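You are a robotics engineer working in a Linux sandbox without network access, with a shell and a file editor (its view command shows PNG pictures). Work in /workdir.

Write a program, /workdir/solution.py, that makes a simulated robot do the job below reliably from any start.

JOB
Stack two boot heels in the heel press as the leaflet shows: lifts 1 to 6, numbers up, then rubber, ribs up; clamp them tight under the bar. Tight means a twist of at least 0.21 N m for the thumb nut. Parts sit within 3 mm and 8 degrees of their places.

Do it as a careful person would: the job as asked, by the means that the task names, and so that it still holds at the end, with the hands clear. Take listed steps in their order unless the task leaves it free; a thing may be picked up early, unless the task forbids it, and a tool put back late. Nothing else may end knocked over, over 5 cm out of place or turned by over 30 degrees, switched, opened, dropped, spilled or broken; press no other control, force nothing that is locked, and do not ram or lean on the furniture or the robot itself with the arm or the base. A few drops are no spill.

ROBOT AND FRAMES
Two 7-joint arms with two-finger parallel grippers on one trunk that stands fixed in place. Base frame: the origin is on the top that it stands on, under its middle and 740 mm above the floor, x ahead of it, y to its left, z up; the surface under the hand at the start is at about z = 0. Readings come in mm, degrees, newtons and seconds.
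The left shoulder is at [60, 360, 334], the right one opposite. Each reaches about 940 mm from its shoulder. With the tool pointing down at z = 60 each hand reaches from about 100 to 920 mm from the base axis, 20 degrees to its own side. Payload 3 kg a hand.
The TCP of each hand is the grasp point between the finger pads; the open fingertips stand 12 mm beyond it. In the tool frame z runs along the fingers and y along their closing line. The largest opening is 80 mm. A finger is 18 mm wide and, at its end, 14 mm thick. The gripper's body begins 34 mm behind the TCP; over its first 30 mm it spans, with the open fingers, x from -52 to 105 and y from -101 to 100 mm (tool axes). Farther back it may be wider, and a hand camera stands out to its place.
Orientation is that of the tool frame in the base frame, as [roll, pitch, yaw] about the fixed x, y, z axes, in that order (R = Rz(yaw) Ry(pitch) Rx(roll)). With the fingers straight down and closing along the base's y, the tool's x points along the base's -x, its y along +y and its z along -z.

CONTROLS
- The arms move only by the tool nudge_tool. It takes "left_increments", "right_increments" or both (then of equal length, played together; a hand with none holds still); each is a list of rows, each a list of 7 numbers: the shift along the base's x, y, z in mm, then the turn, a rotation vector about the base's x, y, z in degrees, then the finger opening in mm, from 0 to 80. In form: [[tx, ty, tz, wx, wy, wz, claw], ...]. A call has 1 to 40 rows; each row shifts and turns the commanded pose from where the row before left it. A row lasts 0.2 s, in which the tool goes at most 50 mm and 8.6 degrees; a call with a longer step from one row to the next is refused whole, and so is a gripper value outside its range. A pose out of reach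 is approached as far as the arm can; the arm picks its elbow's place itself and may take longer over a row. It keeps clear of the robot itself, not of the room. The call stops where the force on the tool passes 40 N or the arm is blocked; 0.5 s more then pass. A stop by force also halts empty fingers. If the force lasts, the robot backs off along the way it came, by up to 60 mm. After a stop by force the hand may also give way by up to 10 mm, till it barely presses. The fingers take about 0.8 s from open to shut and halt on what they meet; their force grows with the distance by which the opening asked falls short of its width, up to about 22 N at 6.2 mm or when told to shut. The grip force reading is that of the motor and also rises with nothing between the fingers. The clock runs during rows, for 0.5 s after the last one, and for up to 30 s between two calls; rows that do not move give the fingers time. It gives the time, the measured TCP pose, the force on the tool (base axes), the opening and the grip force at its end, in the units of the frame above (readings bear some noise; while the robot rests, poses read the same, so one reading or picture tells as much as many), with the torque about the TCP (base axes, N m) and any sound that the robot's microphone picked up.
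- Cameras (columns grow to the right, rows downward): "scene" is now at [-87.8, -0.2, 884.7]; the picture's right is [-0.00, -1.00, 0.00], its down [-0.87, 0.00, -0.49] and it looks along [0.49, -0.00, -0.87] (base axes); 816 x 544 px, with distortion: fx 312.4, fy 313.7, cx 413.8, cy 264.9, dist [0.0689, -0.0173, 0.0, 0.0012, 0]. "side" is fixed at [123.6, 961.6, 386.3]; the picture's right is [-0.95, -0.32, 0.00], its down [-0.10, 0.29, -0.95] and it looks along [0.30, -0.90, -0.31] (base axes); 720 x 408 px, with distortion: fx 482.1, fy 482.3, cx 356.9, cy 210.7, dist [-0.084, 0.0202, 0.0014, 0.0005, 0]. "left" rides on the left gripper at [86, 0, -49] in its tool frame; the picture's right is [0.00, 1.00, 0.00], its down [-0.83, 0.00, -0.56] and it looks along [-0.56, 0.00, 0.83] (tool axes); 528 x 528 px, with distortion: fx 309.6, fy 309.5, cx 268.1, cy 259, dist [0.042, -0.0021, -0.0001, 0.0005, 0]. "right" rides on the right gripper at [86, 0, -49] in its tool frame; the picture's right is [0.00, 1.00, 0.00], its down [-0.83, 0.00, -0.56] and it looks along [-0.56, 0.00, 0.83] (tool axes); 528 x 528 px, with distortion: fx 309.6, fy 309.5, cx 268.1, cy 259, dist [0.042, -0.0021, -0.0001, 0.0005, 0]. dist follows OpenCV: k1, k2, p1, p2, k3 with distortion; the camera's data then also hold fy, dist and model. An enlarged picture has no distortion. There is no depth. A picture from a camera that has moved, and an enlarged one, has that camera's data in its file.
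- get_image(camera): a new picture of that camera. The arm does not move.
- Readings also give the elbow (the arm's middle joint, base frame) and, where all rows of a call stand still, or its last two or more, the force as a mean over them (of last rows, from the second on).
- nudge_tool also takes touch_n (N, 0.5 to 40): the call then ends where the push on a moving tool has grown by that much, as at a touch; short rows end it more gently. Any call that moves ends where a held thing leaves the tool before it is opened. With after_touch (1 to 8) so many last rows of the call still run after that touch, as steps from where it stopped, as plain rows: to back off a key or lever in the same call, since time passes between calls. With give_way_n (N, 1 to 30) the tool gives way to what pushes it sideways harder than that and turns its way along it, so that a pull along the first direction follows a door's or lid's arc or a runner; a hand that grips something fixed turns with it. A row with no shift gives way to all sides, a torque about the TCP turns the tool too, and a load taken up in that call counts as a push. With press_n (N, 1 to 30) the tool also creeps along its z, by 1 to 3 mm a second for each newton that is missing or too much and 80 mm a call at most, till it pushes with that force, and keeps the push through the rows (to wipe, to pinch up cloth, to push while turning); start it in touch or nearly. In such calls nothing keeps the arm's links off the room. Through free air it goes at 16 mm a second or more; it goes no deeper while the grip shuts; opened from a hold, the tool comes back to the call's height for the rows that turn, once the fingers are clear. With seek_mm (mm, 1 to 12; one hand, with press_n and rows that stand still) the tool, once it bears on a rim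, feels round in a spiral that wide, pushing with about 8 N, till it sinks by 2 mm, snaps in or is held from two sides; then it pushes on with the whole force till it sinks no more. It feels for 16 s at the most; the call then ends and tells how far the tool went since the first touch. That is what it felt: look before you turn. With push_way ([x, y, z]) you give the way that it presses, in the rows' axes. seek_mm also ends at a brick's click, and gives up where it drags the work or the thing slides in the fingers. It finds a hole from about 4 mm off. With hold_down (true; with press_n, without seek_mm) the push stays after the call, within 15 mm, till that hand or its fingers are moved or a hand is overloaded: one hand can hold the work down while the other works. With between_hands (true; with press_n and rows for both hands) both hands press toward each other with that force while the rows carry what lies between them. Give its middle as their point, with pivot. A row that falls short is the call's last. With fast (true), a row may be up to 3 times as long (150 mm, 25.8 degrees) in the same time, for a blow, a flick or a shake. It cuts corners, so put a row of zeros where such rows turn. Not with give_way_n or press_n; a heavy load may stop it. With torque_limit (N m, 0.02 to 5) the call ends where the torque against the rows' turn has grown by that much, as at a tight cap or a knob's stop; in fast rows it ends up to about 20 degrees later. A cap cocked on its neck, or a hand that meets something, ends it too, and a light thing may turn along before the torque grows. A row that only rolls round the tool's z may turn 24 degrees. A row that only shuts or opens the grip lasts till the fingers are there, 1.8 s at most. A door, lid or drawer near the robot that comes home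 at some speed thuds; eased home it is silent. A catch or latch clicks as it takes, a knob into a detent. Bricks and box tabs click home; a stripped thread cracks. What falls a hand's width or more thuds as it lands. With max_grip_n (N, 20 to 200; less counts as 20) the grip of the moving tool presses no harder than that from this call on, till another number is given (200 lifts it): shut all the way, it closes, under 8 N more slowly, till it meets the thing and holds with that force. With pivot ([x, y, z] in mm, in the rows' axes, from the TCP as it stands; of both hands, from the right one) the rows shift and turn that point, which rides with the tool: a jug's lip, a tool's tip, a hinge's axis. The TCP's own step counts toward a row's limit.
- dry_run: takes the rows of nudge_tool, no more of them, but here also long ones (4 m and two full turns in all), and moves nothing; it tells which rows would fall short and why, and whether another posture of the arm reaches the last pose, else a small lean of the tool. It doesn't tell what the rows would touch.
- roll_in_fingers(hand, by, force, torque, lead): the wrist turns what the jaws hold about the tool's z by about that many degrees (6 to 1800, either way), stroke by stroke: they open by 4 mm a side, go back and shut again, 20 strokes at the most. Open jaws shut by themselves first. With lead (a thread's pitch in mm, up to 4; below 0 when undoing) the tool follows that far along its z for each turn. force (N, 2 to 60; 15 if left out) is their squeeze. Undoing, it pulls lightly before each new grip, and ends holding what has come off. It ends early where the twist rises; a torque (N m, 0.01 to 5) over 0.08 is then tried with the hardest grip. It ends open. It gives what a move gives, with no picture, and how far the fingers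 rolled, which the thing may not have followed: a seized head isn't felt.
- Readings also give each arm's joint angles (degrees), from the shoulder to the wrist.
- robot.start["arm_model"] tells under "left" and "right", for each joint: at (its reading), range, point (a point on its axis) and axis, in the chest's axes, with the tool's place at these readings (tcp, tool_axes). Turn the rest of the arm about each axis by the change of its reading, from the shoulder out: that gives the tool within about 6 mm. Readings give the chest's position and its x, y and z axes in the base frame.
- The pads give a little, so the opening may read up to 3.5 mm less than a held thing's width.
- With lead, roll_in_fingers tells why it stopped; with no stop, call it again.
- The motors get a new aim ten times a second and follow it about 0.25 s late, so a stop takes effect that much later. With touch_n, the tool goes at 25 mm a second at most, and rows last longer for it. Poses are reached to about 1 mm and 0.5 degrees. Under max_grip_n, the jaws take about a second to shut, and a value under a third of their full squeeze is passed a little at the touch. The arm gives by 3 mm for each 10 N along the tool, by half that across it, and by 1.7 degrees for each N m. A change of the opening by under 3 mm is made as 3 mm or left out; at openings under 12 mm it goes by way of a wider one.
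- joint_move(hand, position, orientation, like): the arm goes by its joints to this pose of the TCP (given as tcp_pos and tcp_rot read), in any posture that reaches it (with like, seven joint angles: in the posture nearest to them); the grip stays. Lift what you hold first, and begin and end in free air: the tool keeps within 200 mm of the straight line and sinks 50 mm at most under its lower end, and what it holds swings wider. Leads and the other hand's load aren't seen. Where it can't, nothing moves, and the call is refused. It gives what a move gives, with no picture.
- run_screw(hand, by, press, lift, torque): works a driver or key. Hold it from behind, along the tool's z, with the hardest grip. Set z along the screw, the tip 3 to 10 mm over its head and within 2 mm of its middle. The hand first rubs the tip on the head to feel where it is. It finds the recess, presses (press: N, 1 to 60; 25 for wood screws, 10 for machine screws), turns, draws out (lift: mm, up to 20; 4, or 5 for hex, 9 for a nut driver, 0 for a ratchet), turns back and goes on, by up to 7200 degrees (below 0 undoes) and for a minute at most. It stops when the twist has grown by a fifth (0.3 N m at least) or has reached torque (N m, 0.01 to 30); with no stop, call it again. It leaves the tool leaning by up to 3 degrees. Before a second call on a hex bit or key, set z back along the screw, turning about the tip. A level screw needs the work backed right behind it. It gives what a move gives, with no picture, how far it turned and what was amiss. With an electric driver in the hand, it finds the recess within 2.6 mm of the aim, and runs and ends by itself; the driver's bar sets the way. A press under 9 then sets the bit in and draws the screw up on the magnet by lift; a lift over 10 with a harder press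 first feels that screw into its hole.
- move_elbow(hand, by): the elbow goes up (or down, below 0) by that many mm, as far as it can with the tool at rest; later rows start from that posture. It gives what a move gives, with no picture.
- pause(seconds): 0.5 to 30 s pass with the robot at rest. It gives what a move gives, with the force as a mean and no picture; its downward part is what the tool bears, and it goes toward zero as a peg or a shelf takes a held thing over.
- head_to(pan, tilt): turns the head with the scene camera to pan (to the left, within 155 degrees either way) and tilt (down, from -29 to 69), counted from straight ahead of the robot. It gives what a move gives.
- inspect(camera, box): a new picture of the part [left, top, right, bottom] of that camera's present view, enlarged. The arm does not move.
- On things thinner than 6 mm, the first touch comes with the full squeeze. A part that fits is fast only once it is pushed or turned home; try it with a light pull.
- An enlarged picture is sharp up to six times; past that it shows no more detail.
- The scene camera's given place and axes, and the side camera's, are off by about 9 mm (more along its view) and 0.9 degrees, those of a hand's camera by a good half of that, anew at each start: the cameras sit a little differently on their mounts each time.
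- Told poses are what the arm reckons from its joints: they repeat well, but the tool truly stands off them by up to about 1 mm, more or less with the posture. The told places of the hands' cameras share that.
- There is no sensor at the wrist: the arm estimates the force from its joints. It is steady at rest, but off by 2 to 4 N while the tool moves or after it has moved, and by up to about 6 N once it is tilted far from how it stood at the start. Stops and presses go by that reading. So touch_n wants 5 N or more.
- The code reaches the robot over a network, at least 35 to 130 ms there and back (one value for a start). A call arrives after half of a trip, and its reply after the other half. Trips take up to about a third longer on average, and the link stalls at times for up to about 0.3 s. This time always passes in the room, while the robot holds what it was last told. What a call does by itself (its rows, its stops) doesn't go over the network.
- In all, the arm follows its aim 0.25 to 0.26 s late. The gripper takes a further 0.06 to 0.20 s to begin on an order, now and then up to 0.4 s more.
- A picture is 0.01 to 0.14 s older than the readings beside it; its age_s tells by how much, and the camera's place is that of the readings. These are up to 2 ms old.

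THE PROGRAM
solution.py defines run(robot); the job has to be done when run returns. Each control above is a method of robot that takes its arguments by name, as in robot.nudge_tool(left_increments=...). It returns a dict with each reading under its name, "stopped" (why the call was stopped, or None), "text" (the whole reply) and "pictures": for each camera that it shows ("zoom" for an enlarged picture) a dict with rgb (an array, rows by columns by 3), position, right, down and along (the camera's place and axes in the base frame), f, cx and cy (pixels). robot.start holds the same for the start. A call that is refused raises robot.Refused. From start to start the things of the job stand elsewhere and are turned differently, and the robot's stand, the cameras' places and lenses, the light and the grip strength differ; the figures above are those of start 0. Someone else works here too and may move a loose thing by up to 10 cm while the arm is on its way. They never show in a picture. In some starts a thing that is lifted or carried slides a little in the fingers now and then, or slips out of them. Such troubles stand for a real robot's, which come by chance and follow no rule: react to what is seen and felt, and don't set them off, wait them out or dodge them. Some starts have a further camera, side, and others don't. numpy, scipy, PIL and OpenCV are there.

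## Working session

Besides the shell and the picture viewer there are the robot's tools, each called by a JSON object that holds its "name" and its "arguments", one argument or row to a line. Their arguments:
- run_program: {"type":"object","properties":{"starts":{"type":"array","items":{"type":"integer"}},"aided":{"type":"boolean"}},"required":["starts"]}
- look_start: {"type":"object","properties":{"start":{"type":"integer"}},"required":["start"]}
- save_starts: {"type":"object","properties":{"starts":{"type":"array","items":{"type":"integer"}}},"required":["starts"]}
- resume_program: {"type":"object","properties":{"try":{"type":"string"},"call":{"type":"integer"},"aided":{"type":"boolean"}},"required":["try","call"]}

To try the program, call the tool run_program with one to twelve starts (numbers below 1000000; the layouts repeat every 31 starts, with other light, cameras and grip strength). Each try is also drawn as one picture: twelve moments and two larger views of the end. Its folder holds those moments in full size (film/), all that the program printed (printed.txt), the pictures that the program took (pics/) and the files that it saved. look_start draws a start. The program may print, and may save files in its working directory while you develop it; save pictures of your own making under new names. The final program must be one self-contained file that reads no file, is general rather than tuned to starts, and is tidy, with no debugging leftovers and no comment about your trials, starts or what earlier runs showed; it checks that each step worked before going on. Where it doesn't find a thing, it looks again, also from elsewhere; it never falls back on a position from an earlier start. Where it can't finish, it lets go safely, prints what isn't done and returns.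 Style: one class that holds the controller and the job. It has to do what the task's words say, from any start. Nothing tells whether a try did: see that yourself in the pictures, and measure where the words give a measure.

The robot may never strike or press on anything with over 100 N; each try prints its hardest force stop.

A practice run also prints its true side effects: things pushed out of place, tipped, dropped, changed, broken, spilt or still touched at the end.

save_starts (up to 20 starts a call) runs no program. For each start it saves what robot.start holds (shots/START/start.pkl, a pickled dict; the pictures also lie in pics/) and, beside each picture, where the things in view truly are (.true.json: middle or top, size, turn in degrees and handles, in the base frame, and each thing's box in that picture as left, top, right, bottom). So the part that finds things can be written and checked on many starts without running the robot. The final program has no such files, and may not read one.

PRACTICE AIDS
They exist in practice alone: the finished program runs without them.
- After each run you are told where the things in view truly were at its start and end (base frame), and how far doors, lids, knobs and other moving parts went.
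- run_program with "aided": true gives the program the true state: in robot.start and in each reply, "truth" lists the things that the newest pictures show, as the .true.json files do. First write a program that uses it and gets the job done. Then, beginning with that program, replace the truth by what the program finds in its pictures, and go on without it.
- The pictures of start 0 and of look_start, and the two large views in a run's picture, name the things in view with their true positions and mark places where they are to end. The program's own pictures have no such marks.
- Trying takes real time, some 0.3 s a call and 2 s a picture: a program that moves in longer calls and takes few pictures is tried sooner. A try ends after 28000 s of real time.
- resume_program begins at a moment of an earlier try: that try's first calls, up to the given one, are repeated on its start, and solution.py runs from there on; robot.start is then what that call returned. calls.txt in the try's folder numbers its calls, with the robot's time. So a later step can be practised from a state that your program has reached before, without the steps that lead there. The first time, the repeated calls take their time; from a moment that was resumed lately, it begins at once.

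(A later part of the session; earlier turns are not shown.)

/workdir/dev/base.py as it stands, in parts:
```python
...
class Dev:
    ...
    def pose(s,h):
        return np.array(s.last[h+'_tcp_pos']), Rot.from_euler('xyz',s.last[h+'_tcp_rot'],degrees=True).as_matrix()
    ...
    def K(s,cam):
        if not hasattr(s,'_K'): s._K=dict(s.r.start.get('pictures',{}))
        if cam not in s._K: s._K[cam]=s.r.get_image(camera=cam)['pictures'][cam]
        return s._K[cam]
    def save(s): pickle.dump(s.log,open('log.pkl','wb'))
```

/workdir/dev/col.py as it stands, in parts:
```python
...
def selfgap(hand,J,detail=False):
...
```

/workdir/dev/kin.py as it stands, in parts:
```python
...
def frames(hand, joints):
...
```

View /tmp/m1.png

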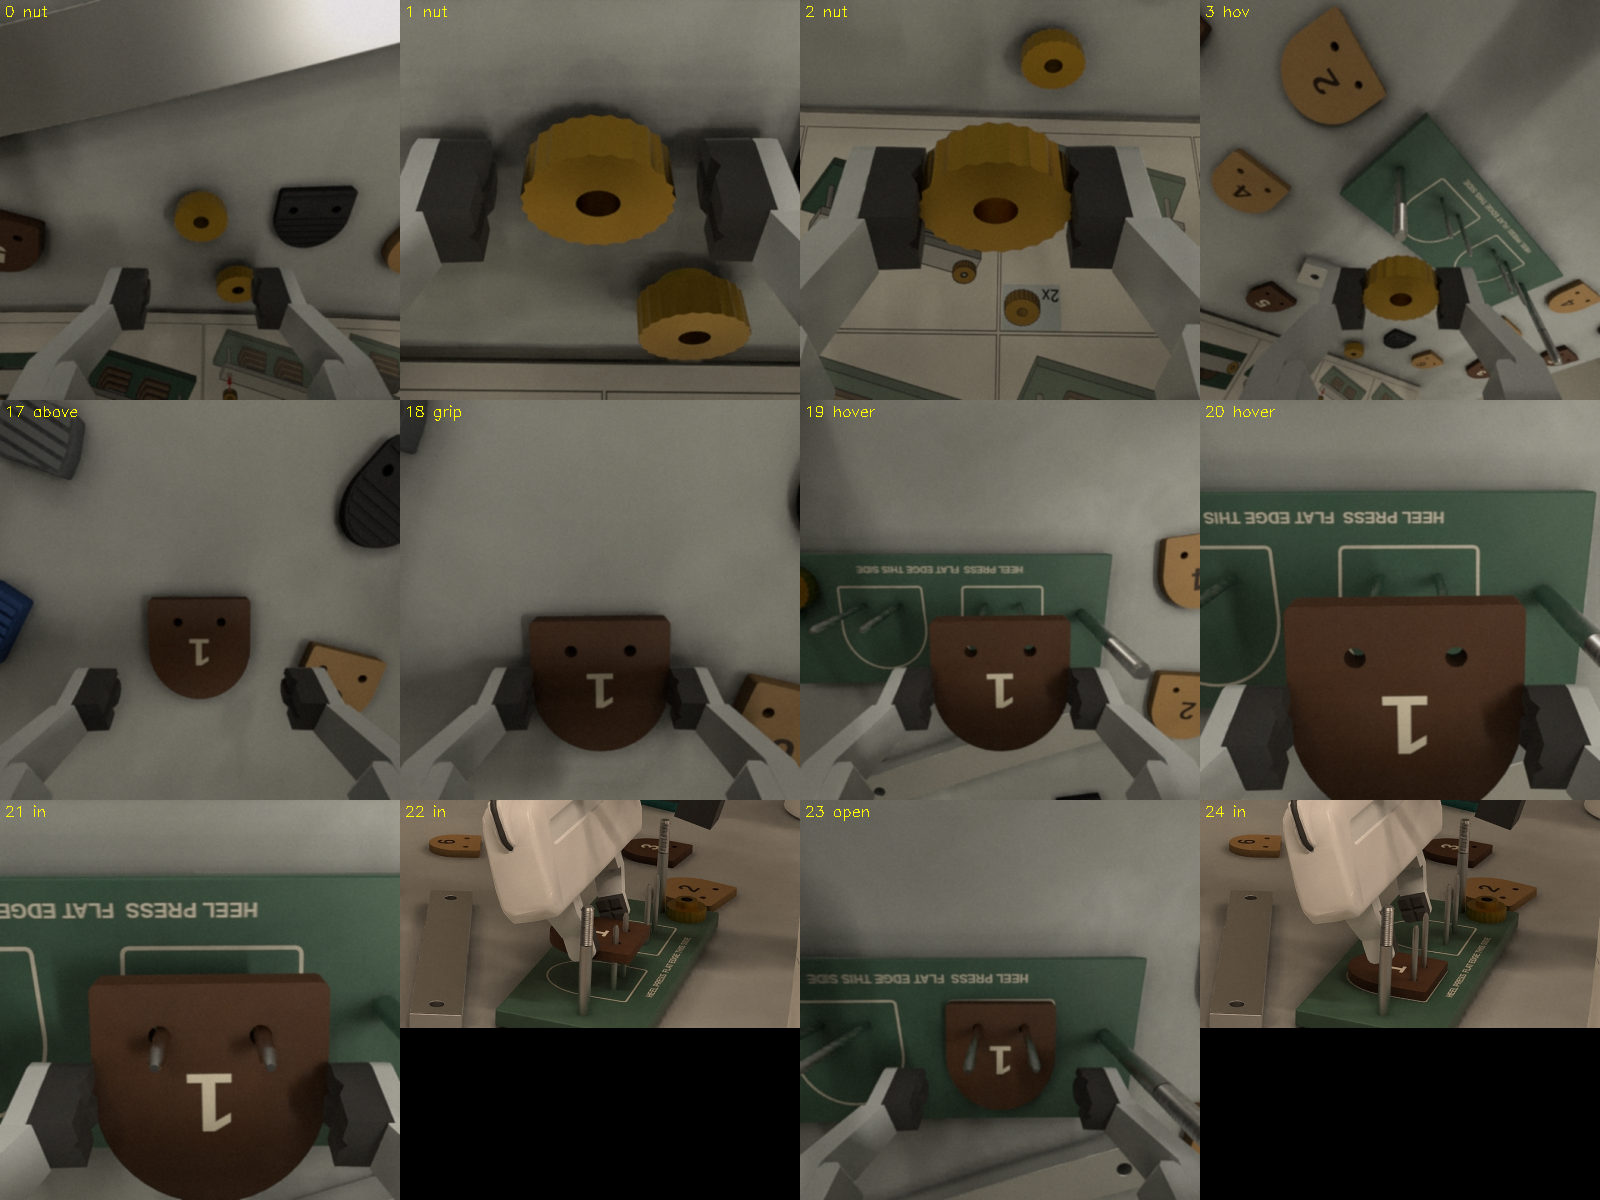

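View /tmp/m2.png

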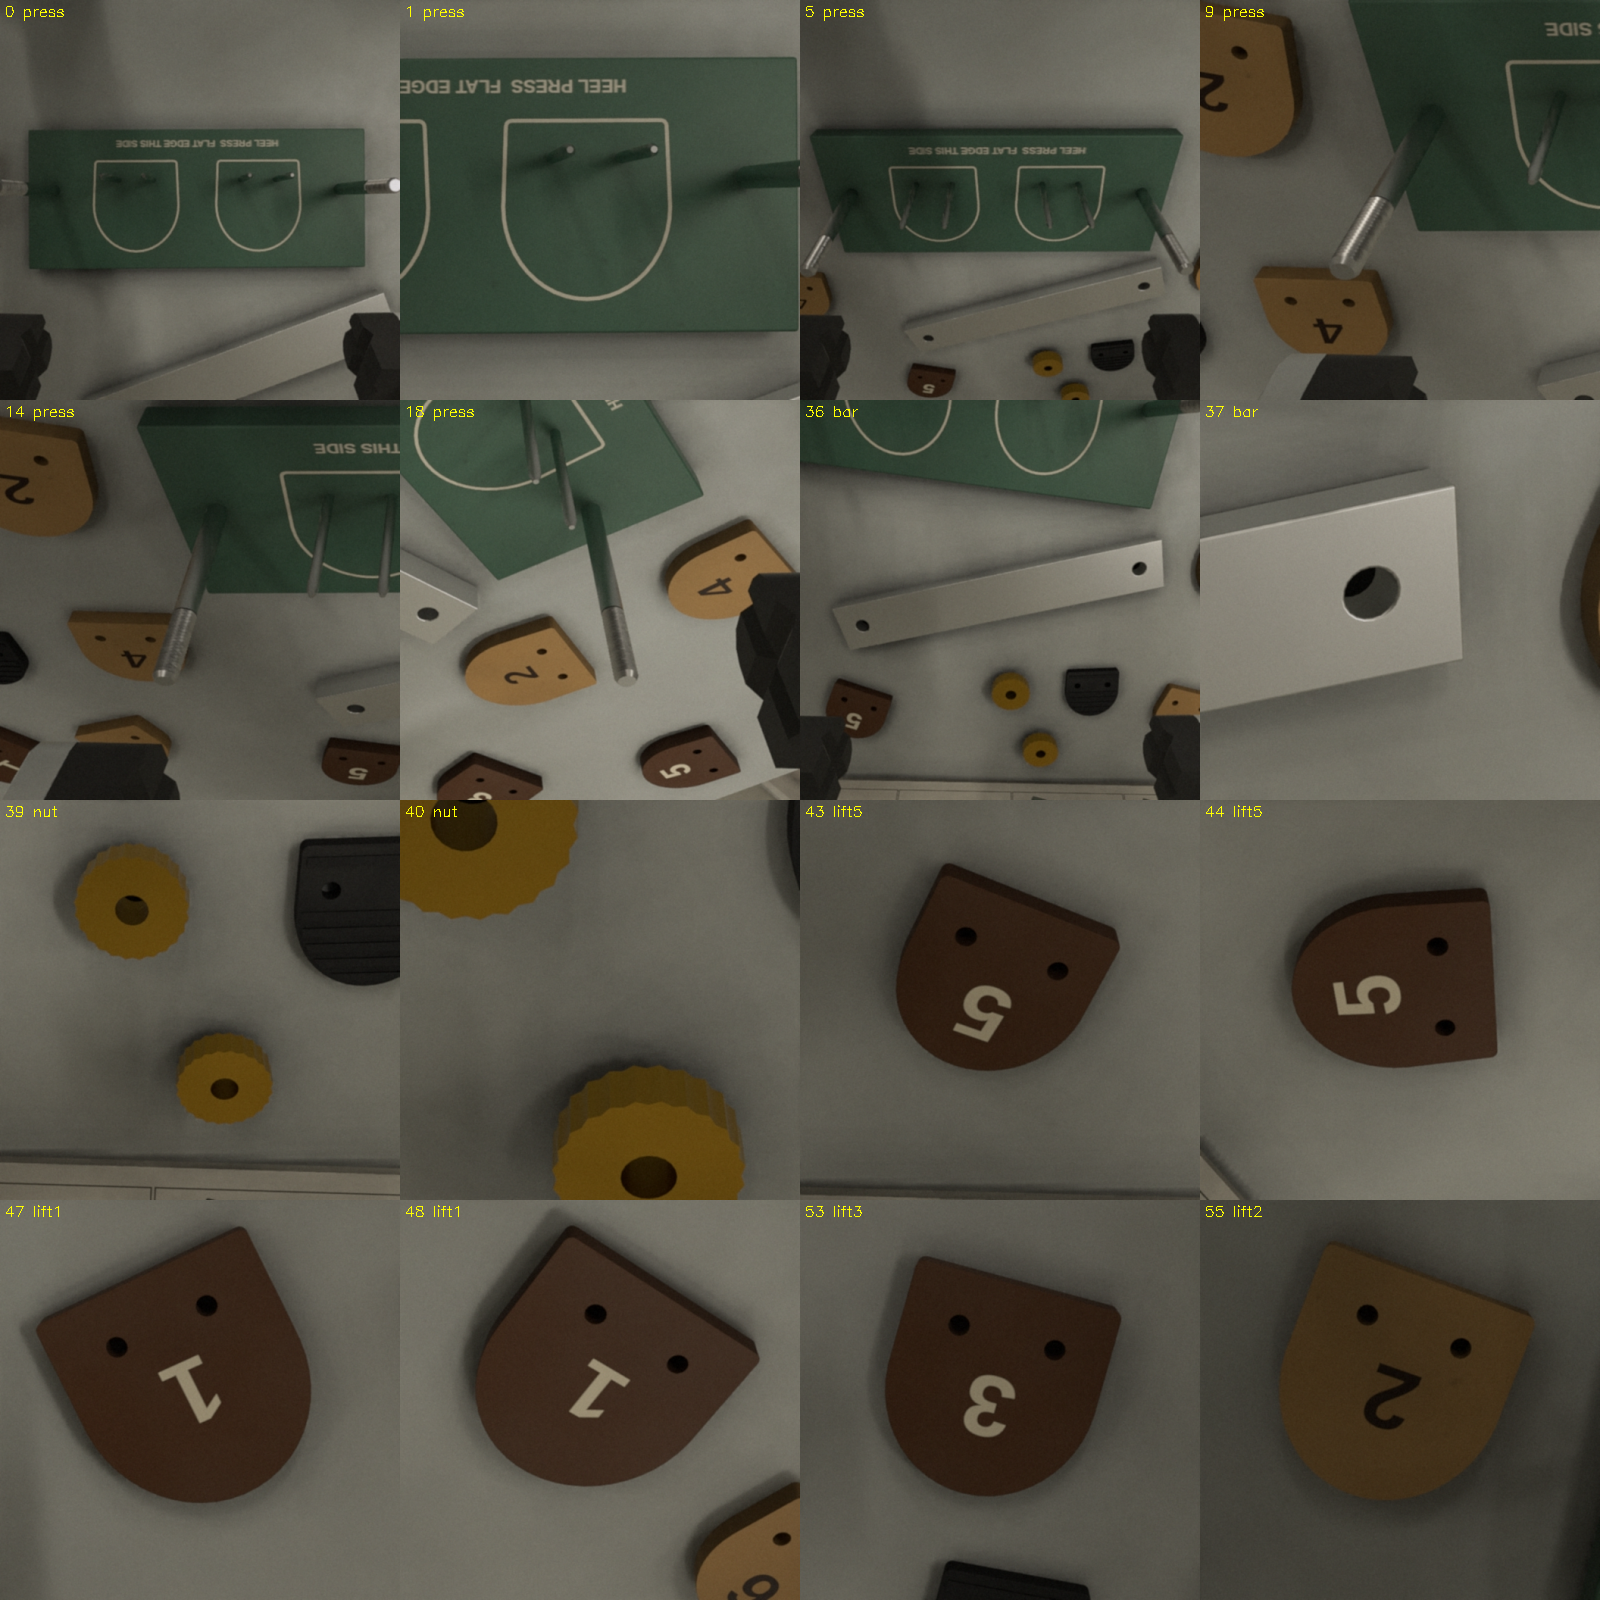

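```bash
cd /workdir/dev; cat > t.py <<'E'
from kin import *
exec(open('col.py').read())
import pickle
for J in ([-75,-10,0,120,0,70,0],[-70,-20,0,135,0,65,-20],[-60,-20,0,135,0,65,-20],[-60,-15,0,130,0,65,-30]):
    F=frames('right',J); print(J,F[-1][1].round(),Rot.from_matrix(F[-1][0]).as_euler('xyz',degrees=True).round(),F[3][1].round(),selfgap('right',np.array(J,float),True))
for s in range(31):
    d=pickle.load(open(f'../shots/{s}/start.pkl','rb'))
    P=d['pictures']
    print(s,d['left_tcp_pos'],d['right_tcp_pos'],d['head pan, tilt'],[ (k,round(P[k]['f']),P[k]['rgb'].shape[:2]) for k in P if k!='side'],P['scene']['position'].round())
E
python3 t.py
```

```text
[-75, -10, 0, 120, 0, 70, 0] [ 190. -846.  399.] [180.   0. 105.] [  67. -385.  660.] ((144, 25, 4, 39, 7), 482, 225)
[-70, -20, 0, 135, 0, 65, -20] [ 211. -774.  365.] [180.   0. 130.] [  50. -331.  659.] ((130, 25, 4, 39, 7), 419, 188)
[-60, -20, 0, 135, 0, 65, -20] [ 280. -741.  365.] [180.  -0. 140.] [  45. -334.  659.] ((130, 25, 4, 39, 7), 419, 192)
[-60, -15, 0, 130, 0, 65, -30] [ 294. -766.  366.] [-180.   -0.  150.] [  59. -358.  661.] ((124, 25, 4, 39, 7), 445, 209)
0 [458.8, 490.6, 293.8] [638.2, 27.8, 284.4] [-0.2, 60.6] [('scene', 312, (544, 816)), ('right', 310, (528, 528)), ('left', 310, (528, 528))] [-88.  -0. 885.]
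1 [316.9, 424.8, 356.2] [590.8, 60.0, 298.8] [26.7, 62.3] [('scene', 315, (544, 816)), ('right', 310, (528, 528)), ('left', 310, (528, 528))] [-98.  32. 883.]
2 [514.5, 432.4, 270.9] [656.2, -36.0, 306.4] [6.4, 66.0] [('scene', 409, (544, 816)), ('right', 310, (528, 528)), ('left', 310, (528, 528))] [-96.   7. 878.]
3 [383.0, 551.7, 286.1] [556.9, 56.8, 350.4] [30.4, 63.5] [('scene', 376, (544, 816)), ('right', 310, (528, 528)), ('left', 310, (528, 528))] [-101.   34.  881.]
4 [422.9, 521.9, 353.0] [562.7, 11.0, 351.2] [23.7, 65.7] [('scene', 304, (544, 816)), ('right', 310, (528, 528)), ('left', 310, (528, 528))] [-100.   26.  878.]
5 [447.1, 528.8, 314.7] [527.7, -15.7, 346.5] [15.0, 65.2] [('scene', 355, (544, 816)), ('right', 310, (528, 528)), ('left', 310, (528, 528))] [-96.  17. 879.]
6 [396.4, 483.4, 374.1] [567.1, 54.5, 317.9] [21.4, 63.3] [('scene', 340, (544, 816)), ('right', 310, (528, 528)), ('left', 310, (528, 528))] [-96.  25. 881.]
7 [365.8, 563.5, 301.1] [481.7, 59.0, 367.2] [29.1, 60.8] [('scene', 335, (544, 816)), ('right', 310, (528, 528)), ('left', 310, (528, 528))] [-97.  35. 884.]
8 [464.7, 485.7, 300.3] [557.4, -52.4, 272.7] [12.8, 62.4] [('scene', 407, (544, 816)), ('right', 310, (528, 528)), ('left', 310, (528, 528))] [-92.  16. 883.]
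9 [300.6, 433.8, 343.3] [557.3, 50.8, 306.3] [34.6, 63.6] [('scene', 411, (544, 816)), ('right', 310, (528, 528)), ('left', 310, (528, 528))] [-104.   39.  881.]
10 [440.3, 518.0, 323.3] [554.7, 75.9, 296.5] [34.9, 60.5] [('scene', 385, (544, 816)), ('right', 310, (528, 528)), ('left', 310, (528, 528))] [-101.   41.  885.]
11 [465.9, 483.8, 298.1] [602.5, -73.5, 272.2] [-2.5, 64.1] [('scene', 398, (544, 816)), ('right', 310, (528, 528)), ('left', 310, (528, 528))] [-93.  -3. 880.]
12 [484.8, 465.6, 266.1] [623.0, 43.3, 332.1] [21.2, 67.3] [('scene', 324, (544, 816)), ('right', 310, (528, 528)), ('left', 310, (528, 528))] [-102.   23.  877.]
13 [482.3, 385.7, 268.5] [666.3, -39.4, 298.7] [16.5, 65.9] [('scene', 315, (544, 816)), ('right', 310, (528, 528)), ('left', 310, (528, 528))] [-98.  18. 878.]
14 [485.5, 464.8, 281.7] [673.5, -44.2, 313.0] [17.0, 65.8] [('scene', 396, (544, 816)), ('right', 310, (528, 528)), ('left', 310, (528, 528))] [-98.  19. 878.]
15 [456.1, 370.0, 334.3] [556.5, -66.0, 329.7] [2.4, 65.4] [('scene', 398, (544, 816)), ('right', 310, (528, 528)), ('left', 310, (528, 528))] [-94.   3. 879.]
16 [430.6, 515.1, 342.3] [574.8, 0.5, 275.4] [-1.9, 66.2] [('scene', 322, (544, 816)), ('right', 310, (528, 528)), ('left', 310, (528, 528))] [-96.  -2. 878.]
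17 [464.8, 484.3, 322.6] [550.2, 103.0, 337.8] [26.9, 61.5] [('scene', 332, (544, 816)), ('right', 310, (528, 528)), ('left', 310, (528, 528))] [-97.  32. 884.]
18 [514.4, 431.6, 274.1] [654.6, -77.8, 277.4] [17.9, 64.9] [('scene', 397, (544, 816)), ('right', 310, (528, 528)), ('left', 310, (528, 528))] [-97.  20. 880.]
19 [384.0, 551.5, 291.2] [607.0, 14.9, 359.9] [25.5, 63.0] [('scene', 322, (544, 816)), ('right', 310, (528, 528)), ('left', 310, (528, 528))] [-98.  30. 882.]
20 [408.0, 558.9, 373.2] [575.0, 32.4, 280.7] [27.8, 62.1] [('scene', 384, (544, 816)), ('right', 310, (528, 528)), ('left', 310, (528, 528))] [-98.  33. 883.]
21 [466.5, 483.0, 358.3] [625.4, 13.0, 269.1] [34.4, 61.5] [('scene', 404, (544, 816)), ('right', 310, (528, 528)), ('left', 310, (528, 528))] [-101.   40.  884.]
22 [360.9, 557.5, 362.4] [570.1, 79.3, 321.4] [38.6, 56.5] [('scene', 319, (544, 816)), ('right', 310, (528, 528)), ('left', 310, (528, 528))] [-99.  48. 890.]
23 [510.5, 436.5, 281.2] [528.6, -37.1, 313.5] [3.8, 64.0] [('scene', 332, (544, 816)), ('right', 310, (528, 528)), ('left', 310, (528, 528))] [-93.   4. 880.]
24 [394.7, 553.6, 326.6] [549.3, 109.3, 303.9] [36.3, 61.9] [('scene', 422, (544, 816)), ('right', 310, (528, 528)), ('left', 310, (528, 528))] [-103.   42.  883.]
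25 [463.9, 486.3, 300.1] [551.4, 16.9, 343.3] [18.6, 66.6] [('scene', 376, (544, 816)), ('right', 310, (528, 528)), ('left', 310, (528, 528))] [-100.   20.  878.]
26 [404.0, 473.4, 373.8] [484.7, 13.7, 321.7] [12.0, 66.6] [('scene', 406, (544, 816)), ('right', 310, (528, 528)), ('left', 310, (528, 528))] [-98.  13. 878.]
27 [405.7, 479.5, 374.4] [485.8, 1.6, 355.3] [37.9, 63.1] [('scene', 347, (544, 816)), ('right', 310, (528, 528)), ('left', 310, (528, 528))] [-106.   42.  882.]
28 [496.7, 452.3, 329.7] [620.5, -1.4, 337.0] [20.6, 65.6] [('scene', 311, (544, 816)), ('right', 310, (528, 528)), ('left', 310, (528, 528))] [-99.  23. 879.]
29 [357.4, 417.0, 303.9] [577.9, -9.5, 361.1] [7.8, 62.1] [('scene', 413, (544, 816)), ('right', 310, (528, 528)), ('left', 310, (528, 528))] [-91.  10. 883.]
30 [367.5, 457.7, 313.9] [544.5, 44.7, 292.6] [52.3, 62.4] [('scene', 355, (544, 816)), ('right', 310, (528, 528)), ('left', 310, (528, 528))] [-117.   55.  882.]
```

```bash
cd /workdir; cat dev/base.py dev/kin.py > solution.py; sed -i '/^if __name__/,$d' solution.py; cat >> solution.py <<'E'
def run(robot):
    d=Dev(robot)
    P=[t for t in robot.start['truth'] if t['name']=='heel press'][0]
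    c=np.array([*P['centre'][:2],0.]); 
    for h in('left','right'):
        p,R=d.pose(h)
        d.last=robot.nudge_tool(**{h+'_increments':[[-10,0,(380-p[2])/4,0,0,0,80]]*4})
        J=[-55,-35,0,150,0,65,-20]; R,p=frames(h,J)[-1]
        d.last=robot.joint_move(hand=h,position=p.tolist(),orientation=Rot.from_matrix(R).as_euler('xyz',degrees=True).tolist(),like=J)
    k=d.K('scene')
    def shot(tag,at,mm):
        dist=np.linalg.norm(at-k['position']); d.shot('scene',tag,at,816*dist/k['f']/mm)
    d.shot('scene','full',c,1)
    shot('leaflet',np.array([590,c[1]+20,100]),700)
    shot('press',c+[70,0,0],480)
    for x in(185,425):
        for y in(-215,215): shot('tile',np.array([x,c[1]+y,0]),520)
    d.save()
E
python3 -c "import solution"
```

```text
(no output)
```

{"name": "run_program", "arguments": {
  "starts": [0,1,2,4,5,10,11,18,22,24,29,30],
  "aided": true
}}

```text
start 0: the program ran to its end; ended at 9 s after 11 calls; force stops 0; side effects: none; picture: runs/008_start0/film.png
truly, at the start (base frame, mm): heel press middle [232.0, 97.0, 44.0], turned -98.0 degrees; heel lift middle [211.0, 397.0, 4.0], turned -77.0 degrees; heel lift middle [426.0, -219.0, 4.0], turned -65.0 degrees; heel lift middle [197.0, -75.0, 4.0], turned -110.0 degrees; heel lift middle [335.0, 277.0, 4.0], turned -100.0 degrees; heel lift middle [238.0, -172.0, 4.0], turned -104.0 degrees; heel lift middle [428.0, 360.0, 4.0], turned -75.0 degrees; heel lift middle [315.0, -86.0, 4.0], turned -101.0 degrees; heel lift middle [223.0, 281.0, 4.0], turned -90.0 degrees; heel lift middle [461.0, -7.0, 4.0], turned -114.0 degrees; heel lift middle [318.0, 409.0, 4.0], turned -97.0 degrees; heel lift middle [465.0, 262.0, 4.0], turned -106.0 degrees; heel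 lift middle [413.0, -136.0, 4.0], turned -79.0 degrees; rubber top piece middle [444.0, 185.0, 3.0], turned -88.0 degrees; rubber top piece middle [314.0, -169.0, 3.0], turned -101.0 degrees; clamp bar middle [356.0, 109.0, 6.0], turned -78.0 degrees
truly, at the end (base frame, mm): heel press middle [232.0, 97.0, 44.0], turned -98.0 degrees; heel lift middle [211.0, 397.0, 4.0], turned -77.0 degrees; heel lift middle [426.0, -219.0, 4.0], turned -65.0 degrees; heel lift middle [197.0, -75.0, 4.0], turned -110.0 degrees; heel lift middle [335.0, 277.0, 4.0], turned -100.0 degrees; heel lift middle [238.0, -172.0, 4.0], turned -104.0 degrees; heel lift middle [428.0, 360.0, 4.0], turned -75.0 degrees; heel lift middle [315.0, -86.0, 4.0], turned -101.0 degrees; heel lift middle [223.0, 281.0, 4.0], turned -90.0 degrees; heel lift middle [461.0, -7.0, 4.0], turned -114.0 degrees; heel lift middle [318.0, 409.0, 4.0], turned -97.0 degrees; heel lift middle [465.0, 262.0, 4.0], turned -106.0 degrees; heel lift middle [413.0, -136.0, 4.0], turned -79.0 degrees; rubber top piece middle [444.0, 185.0, 3.0], turned -88.0 degrees; rubber top piece middle [314.0, -169.0, 3.0], turned -101.0 degrees; clamp bar middle [356.0, 109.0, 6.0], turned -78.0 degrees

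start 1: the program ran to its end; ended at 9 s after 11 calls; force stops 0; side effects: none; picture: runs/008_start1/film.png
truly, at the start (base frame, mm): heel press middle [262.0, 305.0, 44.0], turned -87.0 degrees; heel lift middle [149.0, 510.0, 4.0], turned -128.0 degrees; heel lift middle [452.0, 33.0, 4.0], turned -69.0 degrees; heel lift middle [156.0, 125.0, 4.0], turned -95.0 degrees; heel lift middle [355.0, 468.0, 4.0], turned -89.0 degrees; heel lift middle [241.0, 98.0, 4.0], turned -61.0 degrees; heel lift middle [410.0, 556.0, 4.0], turned -93.0 degrees; heel lift middle [351.0, 103.0, 4.0], turned -83.0 degrees; heel lift middle [271.0, 476.0, 4.0], turned -71.0 degrees; heel lift middle [494.0, 216.0, 4.0], turned -130.0 degrees; heel lift middle [243.0, 566.0, 4.0], turned -100.0 degrees; heel lift middle [493.0, 467.0, 4.0], turned -88.0 degrees; heel lift middle [452.0, 133.0, 4.0], turned -100.0 degrees; rubber top piece middle [498.0, 365.0, 3.0], turned -93.0 degrees; rubber top piece middle [231.0, 6.0, 3.0], turned -102.0 degrees; clamp bar middle [357.0, 292.0, 6.0], turned -86.0 degrees
truly, at the end (base frame, mm): heel press middle [262.0, 305.0, 44.0], turned -87.0 degrees; heel lift middle [149.0, 510.0, 4.0], turned -128.0 degrees; heel lift middle [452.0, 33.0, 4.0], turned -69.0 degrees; heel lift middle [156.0, 125.0, 4.0], turned -95.0 degrees; heel lift middle [355.0, 468.0, 4.0], turned -89.0 degrees; heel lift middle [241.0, 98.0, 4.0], turned -61.0 degrees; heel lift middle [410.0, 556.0, 4.0], turned -93.0 degrees; heel lift middle [351.0, 103.0, 4.0], turned -83.0 degrees; heel lift middle [271.0, 476.0, 4.0], turned -71.0 degrees; heel lift middle [494.0, 216.0, 4.0], turned -130.0 degrees; heel lift middle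 [243.0, 566.0, 4.0], turned -100.0 degrees; heel lift middle [493.0, 467.0, 4.0], turned -88.0 degrees; heel lift middle [452.0, 133.0, 4.0], turned -100.0 degrees; rubber top piece middle [498.0, 365.0, 3.0], turned -93.0 degrees; rubber top piece middle [231.0, 6.0, 3.0], turned -102.0 degrees; clamp bar middle [357.0, 292.0, 6.0], turned -86.0 degrees

start 2: the program ran to its end; ended at 9 s after 11 calls; force stops 0; side effects: none; picture: runs/008_start2/film.png
truly, at the start (base frame, mm): heel press middle [262.0, 102.0, 44.0], turned -103.0 degrees; heel lift middle [205.0, 416.0, 4.0], turned -93.0 degrees; heel lift middle [482.0, -178.0, 4.0], turned -110.0 degrees; heel lift middle [134.0, -29.0, 4.0], turned -107.0 degrees; heel lift middle [344.0, 292.0, 4.0], turned -93.0 degrees; heel lift middle [182.0, -125.0, 4.0], turned -53.0 degrees; heel lift middle [454.0, 372.0, 4.0], turned -64.0 degrees; heel lift middle [359.0, -106.0, 4.0], turned -85.0 degrees; heel lift middle [224.0, 288.0, 4.0], turned -54.0 degrees; heel lift middle [468.0, -11.0, 4.0], turned -93.0 degrees; heel lift middle [342.0, 412.0, 4.0], turned -86.0 degrees; heel lift middle [453.0, 248.0, 4.0], turned -96.0 degrees; heel lift middle [437.0, -96.0, 4.0], turned -89.0 degrees; rubber top piece middle [437.0, 166.0, 3.0], turned -83.0 degrees; rubber top piece middle [363.0, -192.0, 3.0], turned -92.0 degrees; clamp bar middle [368.0, 100.0, 6.0], turned -90.0 degrees
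truly, at the end (base frame, mm): heel press middle [262.0, 102.0, 44.0], turned -103.0 degrees; heel lift middle [205.0, 416.0, 4.0], turned -93.0 degrees; heel lift middle [482.0, -178.0, 4.0], turned -110.0 degrees; heel lift middle [134.0, -29.0, 4.0], turned -107.0 degrees; heel lift middle [344.0, 292.0, 4.0], turned -93.0 degrees; heel lift middle [182.0, -125.0, 4.0], turned -53.0 degrees; heel lift middle [454.0, 372.0, 4.0], turned -64.0 degrees; heel lift middle [359.0, -106.0, 4.0], turned -85.0 degrees; heel lift middle [224.0, 288.0, 4.0], turned -54.0 degrees; heel lift middle [468.0, -11.0, 4.0], turned -93.0 degrees; heel lift middle [342.0, 412.0, 4.0], turned -86.0 degrees; heel lift middle [453.0, 248.0, 4.0], turned -96.0 degrees; heel lift middle [437.0, -96.0, 4.0], turned -89.0 degrees; rubber top piece middle [437.0, 166.0, 3.0], turned -83.0 degrees; rubber top piece middle [363.0, -192.0, 3.0], turned -92.0 degrees; clamp bar middle [368.0, 100.0, 6.0], turned -90.0 degrees

start 4: the program ran to its end; ended at 8 s after 11 calls; force stops 0; side effects: none; picture: runs/008_start4/film.png
truly, at the start (base frame, mm): heel press middle [253.0, 90.0, 44.0], turned -96.0 degrees; heel lift middle [198.0, 412.0, 4.0], turned -110.0 degrees; heel lift middle [495.0, -191.0, 4.0], turned -86.0 degrees; heel lift middle [257.0, -84.0, 4.0], turned -94.0 degrees; heel lift middle [349.0, 274.0, 4.0], turned -100.0 degrees; heel lift middle [170.0, -195.0, 4.0], turned -86.0 degrees; heel lift middle [502.0, 368.0, 4.0], turned -70.0 degrees; heel lift middle [354.0, -82.0, 4.0], turned -72.0 degrees; heel lift middle [215.0, 281.0, 4.0], turned -107.0 degrees; heel lift middle [482.0, 36.0, 4.0], turned -88.0 degrees; heel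 lift middle [355.0, 404.0, 4.0], turned -83.0 degrees; heel lift middle [446.0, 281.0, 4.0], turned -67.0 degrees; heel lift middle [445.0, -54.0, 4.0], turned -103.0 degrees; rubber top piece middle [462.0, 193.0, 3.0], turned -95.0 degrees; rubber top piece middle [243.0, -184.0, 3.0], turned -66.0 degrees; clamp bar middle [368.0, 110.0, 6.0], turned -88.0 degrees
truly, at the end (base frame, mm): heel press middle [253.0, 90.0, 44.0], turned -96.0 degrees; heel lift middle [198.0, 412.0, 4.0], turned -110.0 degrees; heel lift middle [495.0, -191.0, 4.0], turned -86.0 degrees; heel lift middle [257.0, -84.0, 4.0], turned -94.0 degrees; heel lift middle [349.0, 274.0, 4.0], turned -100.0 degrees; heel lift middle [170.0, -195.0, 4.0], turned -86.0 degrees; heel lift middle [502.0, 368.0, 4.0], turned -70.0 degrees; heel lift middle [354.0, -82.0, 4.0], turned -72.0 degrees; heel lift middle [215.0, 281.0, 4.0], turned -107.0 degrees; heel lift middle [482.0, 36.0, 4.0], turned -88.0 degrees; heel lift middle [355.0, 404.0, 4.0], turned -83.0 degrees; heel lift middle [446.0, 281.0, 4.0], turned -67.0 degrees; heel lift middle [445.0, -54.0, 4.0], turned -103.0 degrees; rubber top piece middle [462.0, 193.0, 3.0], turned -95.0 degrees; rubber top piece middle [243.0, -184.0, 3.0], turned -66.0 degrees; clamp bar middle [368.0, 110.0, 6.0], turned -88.0 degrees

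start 5: the program ran to its end; ended at 9 s after 11 calls; force stops 0; side effects: none; picture: runs/008_start5/film.png
truly, at the start (base frame, mm): heel press middle [226.0, 108.0, 44.0], turned -119.0 degrees; heel lift middle [184.0, 382.0, 4.0], turned -119.0 degrees; heel lift middle [415.0, -238.0, 4.0], turned -78.0 degrees; heel lift middle [262.0, -65.0, 4.0], turned -91.0 degrees; heel lift middle [331.0, 292.0, 4.0], turned -96.0 degrees; heel lift middle [170.0, -146.0, 4.0], turned -110.0 degrees; heel lift middle [419.0, 368.0, 4.0], turned -135.0 degrees; heel lift middle [356.0, -98.0, 4.0], turned -86.0 degrees; heel lift middle [188.0, 280.0, 4.0], turned -109.0 degrees; heel lift middle [482.0, 22.0, 4.0], turned -69.0 degrees; heel lift middle [304.0, 399.0, 4.0], turned -99.0 degrees; heel lift middle [499.0, 269.0, 4.0], turned -98.0 degrees; heel lift middle [445.0, -64.0, 4.0], turned -109.0 degrees; rubber top piece middle [422.0, 263.0, 3.0], turned -72.0 degrees; rubber top piece middle [286.0, -180.0, 3.0], turned -105.0 degrees; clamp bar middle [366.0, 88.0, 6.0], turned -86.0 degrees
truly, at the end (base frame, mm): heel press middle [226.0, 108.0, 44.0], turned -119.0 degrees; heel lift middle [184.0, 382.0, 4.0], turned -119.0 degrees; heel lift middle [415.0, -238.0, 4.0], turned -78.0 degrees; heel lift middle [262.0, -65.0, 4.0], turned -91.0 degrees; heel lift middle [331.0, 292.0, 4.0], turned -96.0 degrees; heel lift middle [170.0, -146.0, 4.0], turned -110.0 degrees; heel lift middle [419.0, 368.0, 4.0], turned -135.0 degrees; heel lift middle [356.0, -98.0, 4.0], turned -86.0 degrees; heel lift middle [188.0, 280.0, 4.0], turned -109.0 degrees; heel lift middle [482.0, 22.0, 4.0], turned -69.0 degrees; heel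 lift middle [304.0, 399.0, 4.0], turned -99.0 degrees; heel lift middle [499.0, 269.0, 4.0], turned -98.0 degrees; heel lift middle [445.0, -64.0, 4.0], turned -109.0 degrees; rubber top piece middle [422.0, 263.0, 3.0], turned -72.0 degrees; rubber top piece middle [286.0, -180.0, 3.0], turned -105.0 degrees; clamp bar middle [366.0, 88.0, 6.0], turned -86.0 degrees

start 10: the program ran to its end; ended at 8 s after 11 calls; force stops 0; side effects: none; picture: runs/008_start10/film.png
truly, at the start (base frame, mm): heel press middle [244.0, 401.0, 44.0], turned -101.0 degrees; heel lift middle [169.0, 694.0, 4.0], turned -125.0 degrees; heel lift middle [471.0, 150.0, 4.0], turned -86.0 degrees; heel lift middle [208.0, 233.0, 4.0], turned -95.0 degrees; heel lift middle [330.0, 601.0, 4.0], turned -93.0 degrees; heel lift middle [210.0, 152.0, 4.0], turned -112.0 degrees; heel lift middle [457.0, 665.0, 4.0], turned -105.0 degrees; heel lift middle [322.0, 198.0, 4.0], turned -88.0 degrees; heel lift middle [192.0, 574.0, 4.0], turned -89.0 degrees; heel lift middle [458.0, 313.0, 4.0], turned -93.0 degrees; heel lift middle [279.0, 708.0, 4.0], turned -49.0 degrees; heel lift middle [482.0, 556.0, 4.0], turned -72.0 degrees; heel lift middle [466.0, 238.0, 4.0], turned -74.0 degrees; rubber top piece middle [482.0, 486.0, 3.0], turned -83.0 degrees; rubber top piece middle [343.0, 103.0, 3.0], turned -70.0 degrees; clamp bar middle [362.0, 382.0, 6.0], turned -94.0 degrees
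truly, at the end (base frame, mm): heel press middle [244.0, 401.0, 44.0], turned -101.0 degrees; heel lift middle [169.0, 694.0, 4.0], turned -125.0 degrees; heel lift middle [471.0, 150.0, 4.0], turned -86.0 degrees; heel lift middle [208.0, 233.0, 4.0], turned -95.0 degrees; heel lift middle [330.0, 601.0, 4.0], turned -93.0 degrees; heel lift middle [210.0, 152.0, 4.0], turned -112.0 degrees; heel lift middle [457.0, 665.0, 4.0], turned -105.0 degrees; heel lift middle [322.0, 198.0, 4.0], turned -88.0 degrees; heel lift middle [192.0, 574.0, 4.0], turned -89.0 degrees; heel lift middle [458.0, 313.0, 4.0], turned -93.0 degrees; heel lift middle [279.0, 708.0, 4.0], turned -49.0 degrees; heel lift middle [482.0, 556.0, 4.0], turned -72.0 degrees; heel lift middle [466.0, 238.0, 4.0], turned -74.0 degrees; rubber top piece middle [482.0, 486.0, 3.0], turned -83.0 degrees; rubber top piece middle [343.0, 103.0, 3.0], turned -70.0 degrees; clamp bar middle [362.0, 382.0, 6.0], turned -94.0 degrees

start 11: the program ran to its end; ended at 8 s after 11 calls; force stops 0; side effects: none; picture: runs/008_start11/film.png
truly, at the start (base frame, mm): heel press middle [198.0, 68.0, 44.0], turned -89.0 degrees; heel lift middle [70.0, 209.0, 4.0], turned -96.0 degrees; heel lift middle [407.0, -250.0, 4.0], turned -100.0 degrees; heel lift middle [91.0, -99.0, 4.0], turned -58.0 degrees; heel lift middle [296.0, 230.0, 4.0], turned -89.0 degrees; heel lift middle [191.0, -269.0, 4.0], turned -66.0 degrees; heel lift middle [412.0, 313.0, 4.0], turned -77.0 degrees; heel lift middle [252.0, -131.0, 4.0], turned -83.0 degrees; heel lift middle [155.0, 246.0, 4.0], turned -108.0 degrees; heel lift middle [385.0, -11.0, 4.0], turned -80.0 degrees; heel lift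 middle [259.0, 358.0, 4.0], turned -116.0 degrees; heel lift middle [413.0, 229.0, 4.0], turned -113.0 degrees; heel lift middle [353.0, -152.0, 4.0], turned -111.0 degrees; rubber top piece middle [434.0, 142.0, 3.0], turned -80.0 degrees; rubber top piece middle [281.0, -232.0, 3.0], turned -99.0 degrees; clamp bar middle [308.0, 67.0, 6.0], turned -94.0 degrees
truly, at the end (base frame, mm): heel press middle [198.0, 68.0, 44.0], turned -89.0 degrees; heel lift middle [70.0, 209.0, 4.0], turned -96.0 degrees; heel lift middle [407.0, -250.0, 4.0], turned -100.0 degrees; heel lift middle [91.0, -99.0, 4.0], turned -58.0 degrees; heel lift middle [296.0, 230.0, 4.0], turned -89.0 degrees; heel lift middle [191.0, -269.0, 4.0], turned -66.0 degrees; heel lift middle [412.0, 313.0, 4.0], turned -77.0 degrees; heel lift middle [252.0, -131.0, 4.0], turned -83.0 degrees; heel lift middle [155.0, 246.0, 4.0], turned -108.0 degrees; heel lift middle [385.0, -11.0, 4.0], turned -80.0 degrees; heel lift middle [259.0, 358.0, 4.0], turned -116.0 degrees; heel lift middle [413.0, 229.0, 4.0], turned -113.0 degrees; heel lift middle [353.0, -152.0, 4.0], turned -111.0 degrees; rubber top piece middle [434.0, 142.0, 3.0], turned -80.0 degrees; rubber top piece middle [281.0, -232.0, 3.0], turned -99.0 degrees; clamp bar middle [308.0, 67.0, 6.0], turned -94.0 degrees

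start 18: the program ran to its end; ended at 8 s after 11 calls; force stops 0; side effects: none; picture: runs/008_start18/film.png
truly, at the start (base frame, mm): heel press middle [223.0, 91.0, 44.0], turned -93.0 degrees; heel lift middle [245.0, 374.0, 4.0], turned -76.0 degrees; heel lift middle [463.0, -208.0, 4.0], turned -69.0 degrees; heel lift middle [247.0, -90.0, 4.0], turned -81.0 degrees; heel lift middle [334.0, 285.0, 4.0], turned -98.0 degrees; heel lift middle [229.0, -199.0, 4.0], turned -89.0 degrees; heel lift middle [461.0, 365.0, 4.0], turned -88.0 degrees; heel lift middle [334.0, -47.0, 4.0], turned -98.0 degrees; heel lift middle [212.0, 264.0, 4.0], turned -72.0 degrees; heel lift middle [423.0, 9.0, 4.0], turned -111.0 degrees; heel lift middle [376.0, 367.0, 4.0], turned -109.0 degrees; heel lift middle [486.0, 284.0, 4.0], turned -55.0 degrees; heel lift middle [438.0, -88.0, 4.0], turned -95.0 degrees; rubber top piece middle [474.0, 184.0, 3.0], turned -67.0 degrees; rubber top piece middle [381.0, -201.0, 3.0], turned -73.0 degrees; clamp bar middle [344.0, 115.0, 6.0], turned -94.0 degrees
truly, at the end (base frame, mm): heel press middle [223.0, 91.0, 44.0], turned -93.0 degrees; heel lift middle [245.0, 374.0, 4.0], turned -76.0 degrees; heel lift middle [463.0, -208.0, 4.0], turned -69.0 degrees; heel lift middle [247.0, -90.0, 4.0], turned -81.0 degrees; heel lift middle [334.0, 285.0, 4.0], turned -98.0 degrees; heel lift middle [229.0, -199.0, 4.0], turned -89.0 degrees; heel lift middle [461.0, 365.0, 4.0], turned -88.0 degrees; heel lift middle [334.0, -47.0, 4.0], turned -98.0 degrees; heel lift middle [212.0, 264.0, 4.0], turned -72.0 degrees; heel lift middle [423.0, 9.0, 4.0], turned -111.0 degrees; heel lift middle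 [376.0, 367.0, 4.0], turned -109.0 degrees; heel lift middle [486.0, 284.0, 4.0], turned -55.0 degrees; heel lift middle [438.0, -88.0, 4.0], turned -95.0 degrees; rubber top piece middle [474.0, 184.0, 3.0], turned -67.0 degrees; rubber top piece middle [381.0, -201.0, 3.0], turned -73.0 degrees; clamp bar middle [344.0, 115.0, 6.0], turned -94.0 degrees

start 22: the program ran to its end; ended at 8 s after 11 calls; force stops 0; side effects: none; picture: runs/008_start22/film.png
truly, at the start (base frame, mm): heel press middle [247.0, 200.0, 44.0], turned -91.0 degrees; heel lift middle [485.0, -67.0, 4.0], turned -81.0 degrees; heel lift middle [177.0, 18.0, 4.0], turned -92.0 degrees; heel lift middle [331.0, 398.0, 4.0], turned -102.0 degrees; heel lift middle [197.0, -86.0, 4.0], turned -88.0 degrees; heel lift middle [465.0, 493.0, 4.0], turned -128.0 degrees; heel lift middle [331.0, 18.0, 4.0], turned -106.0 degrees; heel lift middle [239.0, 388.0, 4.0], turned -91.0 degrees; heel lift middle [431.0, 99.0, 4.0], turned -82.0 degrees; heel lift middle [285.0, 508.0, 4.0], turned -108.0 degrees; heel lift middle [467.0, 361.0, 4.0], turned -68.0 degrees; heel lift middle [422.0, 9.0, 4.0], turned -97.0 degrees; rubber top piece middle [433.0, 286.0, 3.0], turned -82.0 degrees; rubber top piece middle [317.0, -92.0, 3.0], turned -125.0 degrees; clamp bar middle [361.0, 190.0, 6.0], turned -88.0 degrees; thumb nut middle [421.0, 200.0, 7.0], turned -69.0 degrees
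truly, at the end (base frame, mm): heel press middle [247.0, 200.0, 44.0], turned -91.0 degrees; heel lift middle [485.0, -67.0, 4.0], turned -81.0 degrees; heel lift middle [177.0, 18.0, 4.0], turned -92.0 degrees; heel lift middle [331.0, 398.0, 4.0], turned -102.0 degrees; heel lift middle [197.0, -86.0, 4.0], turned -88.0 degrees; heel lift middle [465.0, 493.0, 4.0], turned -128.0 degrees; heel lift middle [331.0, 18.0, 4.0], turned -106.0 degrees; heel lift middle [239.0, 388.0, 4.0], turned -91.0 degrees; heel lift middle [431.0, 99.0, 4.0], turned -82.0 degrees; heel lift middle [285.0, 508.0, 4.0], turned -108.0 degrees; heel lift middle [467.0, 361.0, 4.0], turned -68.0 degrees; heel lift middle [422.0, 9.0, 4.0], turned -97.0 degrees; rubber top piece middle [433.0, 286.0, 3.0], turned -82.0 degrees; rubber top piece middle [317.0, -92.0, 3.0], turned -125.0 degrees; clamp bar middle [361.0, 190.0, 6.0], turned -88.0 degrees; thumb nut middle [421.0, 200.0, 7.0], turned -69.0 degrees

start 24: the program ran to its end; ended at 9 s after 11 calls; force stops 0; side effects: none; picture: runs/008_start24/film.png
truly, at the start (base frame, mm): heel press middle [219.0, 299.0, 44.0], turned -87.0 degrees; heel lift middle [131.0, 489.0, 4.0], turned -89.0 degrees; heel lift middle [429.0, 0.0, 4.0], turned -109.0 degrees; heel lift middle [220.0, 118.0, 4.0], turned -99.0 degrees; heel lift middle [337.0, 488.0, 4.0], turned -109.0 degrees; heel lift middle [236.0, -15.0, 4.0], turned -95.0 degrees; heel lift middle [496.0, 557.0, 4.0], turned -123.0 degrees; heel lift middle [348.0, 131.0, 4.0], turned -105.0 degrees; heel lift middle [234.0, 493.0, 4.0], turned -84.0 degrees; heel lift middle [477.0, 225.0, 4.0], turned -93.0 degrees; heel lift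 middle [363.0, 609.0, 4.0], turned -77.0 degrees; heel lift middle [466.0, 461.0, 4.0], turned -119.0 degrees; heel lift middle [476.0, 103.0, 4.0], turned -95.0 degrees; rubber top piece middle [463.0, 372.0, 3.0], turned -73.0 degrees; rubber top piece middle [307.0, 11.0, 3.0], turned -91.0 degrees; clamp bar middle [375.0, 315.0, 6.0], turned -86.0 degrees
truly, at the end (base frame, mm): heel press middle [219.0, 299.0, 44.0], turned -87.0 degrees; heel lift middle [131.0, 489.0, 4.0], turned -89.0 degrees; heel lift middle [429.0, 0.0, 4.0], turned -109.0 degrees; heel lift middle [220.0, 118.0, 4.0], turned -99.0 degrees; heel lift middle [337.0, 488.0, 4.0], turned -109.0 degrees; heel lift middle [236.0, -15.0, 4.0], turned -95.0 degrees; heel lift middle [496.0, 557.0, 4.0], turned -123.0 degrees; heel lift middle [348.0, 131.0, 4.0], turned -105.0 degrees; heel lift middle [234.0, 493.0, 4.0], turned -84.0 degrees; heel lift middle [477.0, 225.0, 4.0], turned -93.0 degrees; heel lift middle [363.0, 609.0, 4.0], turned -77.0 degrees; heel lift middle [466.0, 461.0, 4.0], turned -119.0 degrees; heel lift middle [476.0, 103.0, 4.0], turned -95.0 degrees; rubber top piece middle [463.0, 372.0, 3.0], turned -73.0 degrees; rubber top piece middle [307.0, 11.0, 3.0], turned -91.0 degrees; clamp bar middle [375.0, 315.0, 6.0], turned -86.0 degrees

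start 29: the program ran to its end; ended at 10 s after 11 calls; force stops 0; side effects: none; picture: runs/008_start29/film.png
truly, at the start (base frame, mm): heel press middle [233.0, 86.0, 44.0], turned -83.0 degrees; heel lift middle [213.0, 365.0, 4.0], turned -90.0 degrees; heel lift middle [423.0, -180.0, 4.0], turned -76.0 degrees; heel lift middle [242.0, -92.0, 4.0], turned -75.0 degrees; heel lift middle [346.0, 274.0, 4.0], turned -92.0 degrees; heel lift middle [132.0, -98.0, 4.0], turned -75.0 degrees; heel lift middle [520.0, 324.0, 4.0], turned -87.0 degrees; heel lift middle [339.0, -83.0, 4.0], turned -90.0 degrees; heel lift middle [229.0, 294.0, 4.0], turned -83.0 degrees; heel lift middle [438.0, 44.0, 4.0], turned -96.0 degrees; heel lift middle [447.0, 368.0, 4.0], turned -83.0 degrees; heel lift middle [328.0, 356.0, 4.0], turned -115.0 degrees; heel lift middle [424.0, -39.0, 4.0], turned -112.0 degrees; rubber top piece middle [422.0, 263.0, 3.0], turned -80.0 degrees; rubber top piece middle [237.0, -204.0, 3.0], turned -114.0 degrees; clamp bar middle [342.0, 112.0, 6.0], turned -83.0 degrees
truly, at the end (base frame, mm): heel press middle [233.0, 86.0, 44.0], turned -83.0 degrees; heel lift middle [213.0, 365.0, 4.0], turned -90.0 degrees; heel lift middle [423.0, -180.0, 4.0], turned -76.0 degrees; heel lift middle [242.0, -92.0, 4.0], turned -75.0 degrees; heel lift middle [346.0, 274.0, 4.0], turned -92.0 degrees; heel lift middle [132.0, -98.0, 4.0], turned -75.0 degrees; heel lift middle [520.0, 324.0, 4.0], turned -87.0 degrees; heel lift middle [339.0, -83.0, 4.0], turned -90.0 degrees; heel lift middle [229.0, 294.0, 4.0], turned -83.0 degrees; heel lift middle [438.0, 44.0, 4.0], turned -96.0 degrees; heel lift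 middle [447.0, 368.0, 4.0], turned -83.0 degrees; heel lift middle [328.0, 356.0, 4.0], turned -115.0 degrees; heel lift middle [424.0, -39.0, 4.0], turned -112.0 degrees; rubber top piece middle [422.0, 263.0, 3.0], turned -80.0 degrees; rubber top piece middle [237.0, -204.0, 3.0], turned -114.0 degrees; clamp bar middle [342.0, 112.0, 6.0], turned -83.0 degrees

start 30: the program ran to its end; ended at 8 s after 11 calls; force stops 0; side effects: none; picture: runs/008_start30/film.png
truly, at the start (base frame, mm): heel press middle [238.0, 411.0, 44.0], turned -100.0 degrees; heel lift middle [151.0, 692.0, 4.0], turned -121.0 degrees; heel lift middle [431.0, 137.0, 4.0], turned -95.0 degrees; heel lift middle [252.0, 220.0, 4.0], turned -90.0 degrees; heel lift middle [330.0, 598.0, 4.0], turned -101.0 degrees; heel lift middle [124.0, 215.0, 4.0], turned -88.0 degrees; heel lift middle [424.0, 701.0, 4.0], turned -117.0 degrees; heel lift middle [330.0, 208.0, 4.0], turned -94.0 degrees; heel lift middle [159.0, 588.0, 4.0], turned -67.0 degrees; heel lift middle [416.0, 321.0, 4.0], turned -107.0 degrees; heel lift middle [333.0, 719.0, 4.0], turned -97.0 degrees; heel lift middle [441.0, 603.0, 4.0], turned -90.0 degrees; heel lift middle [416.0, 227.0, 4.0], turned -75.0 degrees; rubber top piece middle [474.0, 517.0, 3.0], turned -119.0 degrees; rubber top piece middle [312.0, 79.0, 3.0], turned -86.0 degrees; clamp bar middle [342.0, 398.0, 6.0], turned -92.0 degrees
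truly, at the end (base frame, mm): heel press middle [238.0, 411.0, 44.0], turned -100.0 degrees; heel lift middle [151.0, 692.0, 4.0], turned -121.0 degrees; heel lift middle [431.0, 137.0, 4.0], turned -95.0 degrees; heel lift middle [252.0, 220.0, 4.0], turned -90.0 degrees; heel lift middle [330.0, 598.0, 4.0], turned -101.0 degrees; heel lift middle [124.0, 215.0, 4.0], turned -88.0 degrees; heel lift middle [424.0, 701.0, 4.0], turned -117.0 degrees; heel lift middle [330.0, 208.0, 4.0], turned -94.0 degrees; heel lift middle [159.0, 588.0, 4.0], turned -67.0 degrees; heel lift middle [416.0, 321.0, 4.0], turned -107.0 degrees; heel lift middle [333.0, 719.0, 4.0], turned -97.0 degrees; heel lift middle [441.0, 603.0, 4.0], turned -90.0 degrees; heel lift middle [416.0, 227.0, 4.0], turned -75.0 degrees; rubber top piece middle [474.0, 517.0, 3.0], turned -119.0 degrees; rubber top piece middle [312.0, 79.0, 3.0], turned -86.0 degrees; clamp bar middle [342.0, 398.0, 6.0], turned -92.0 degrees
```

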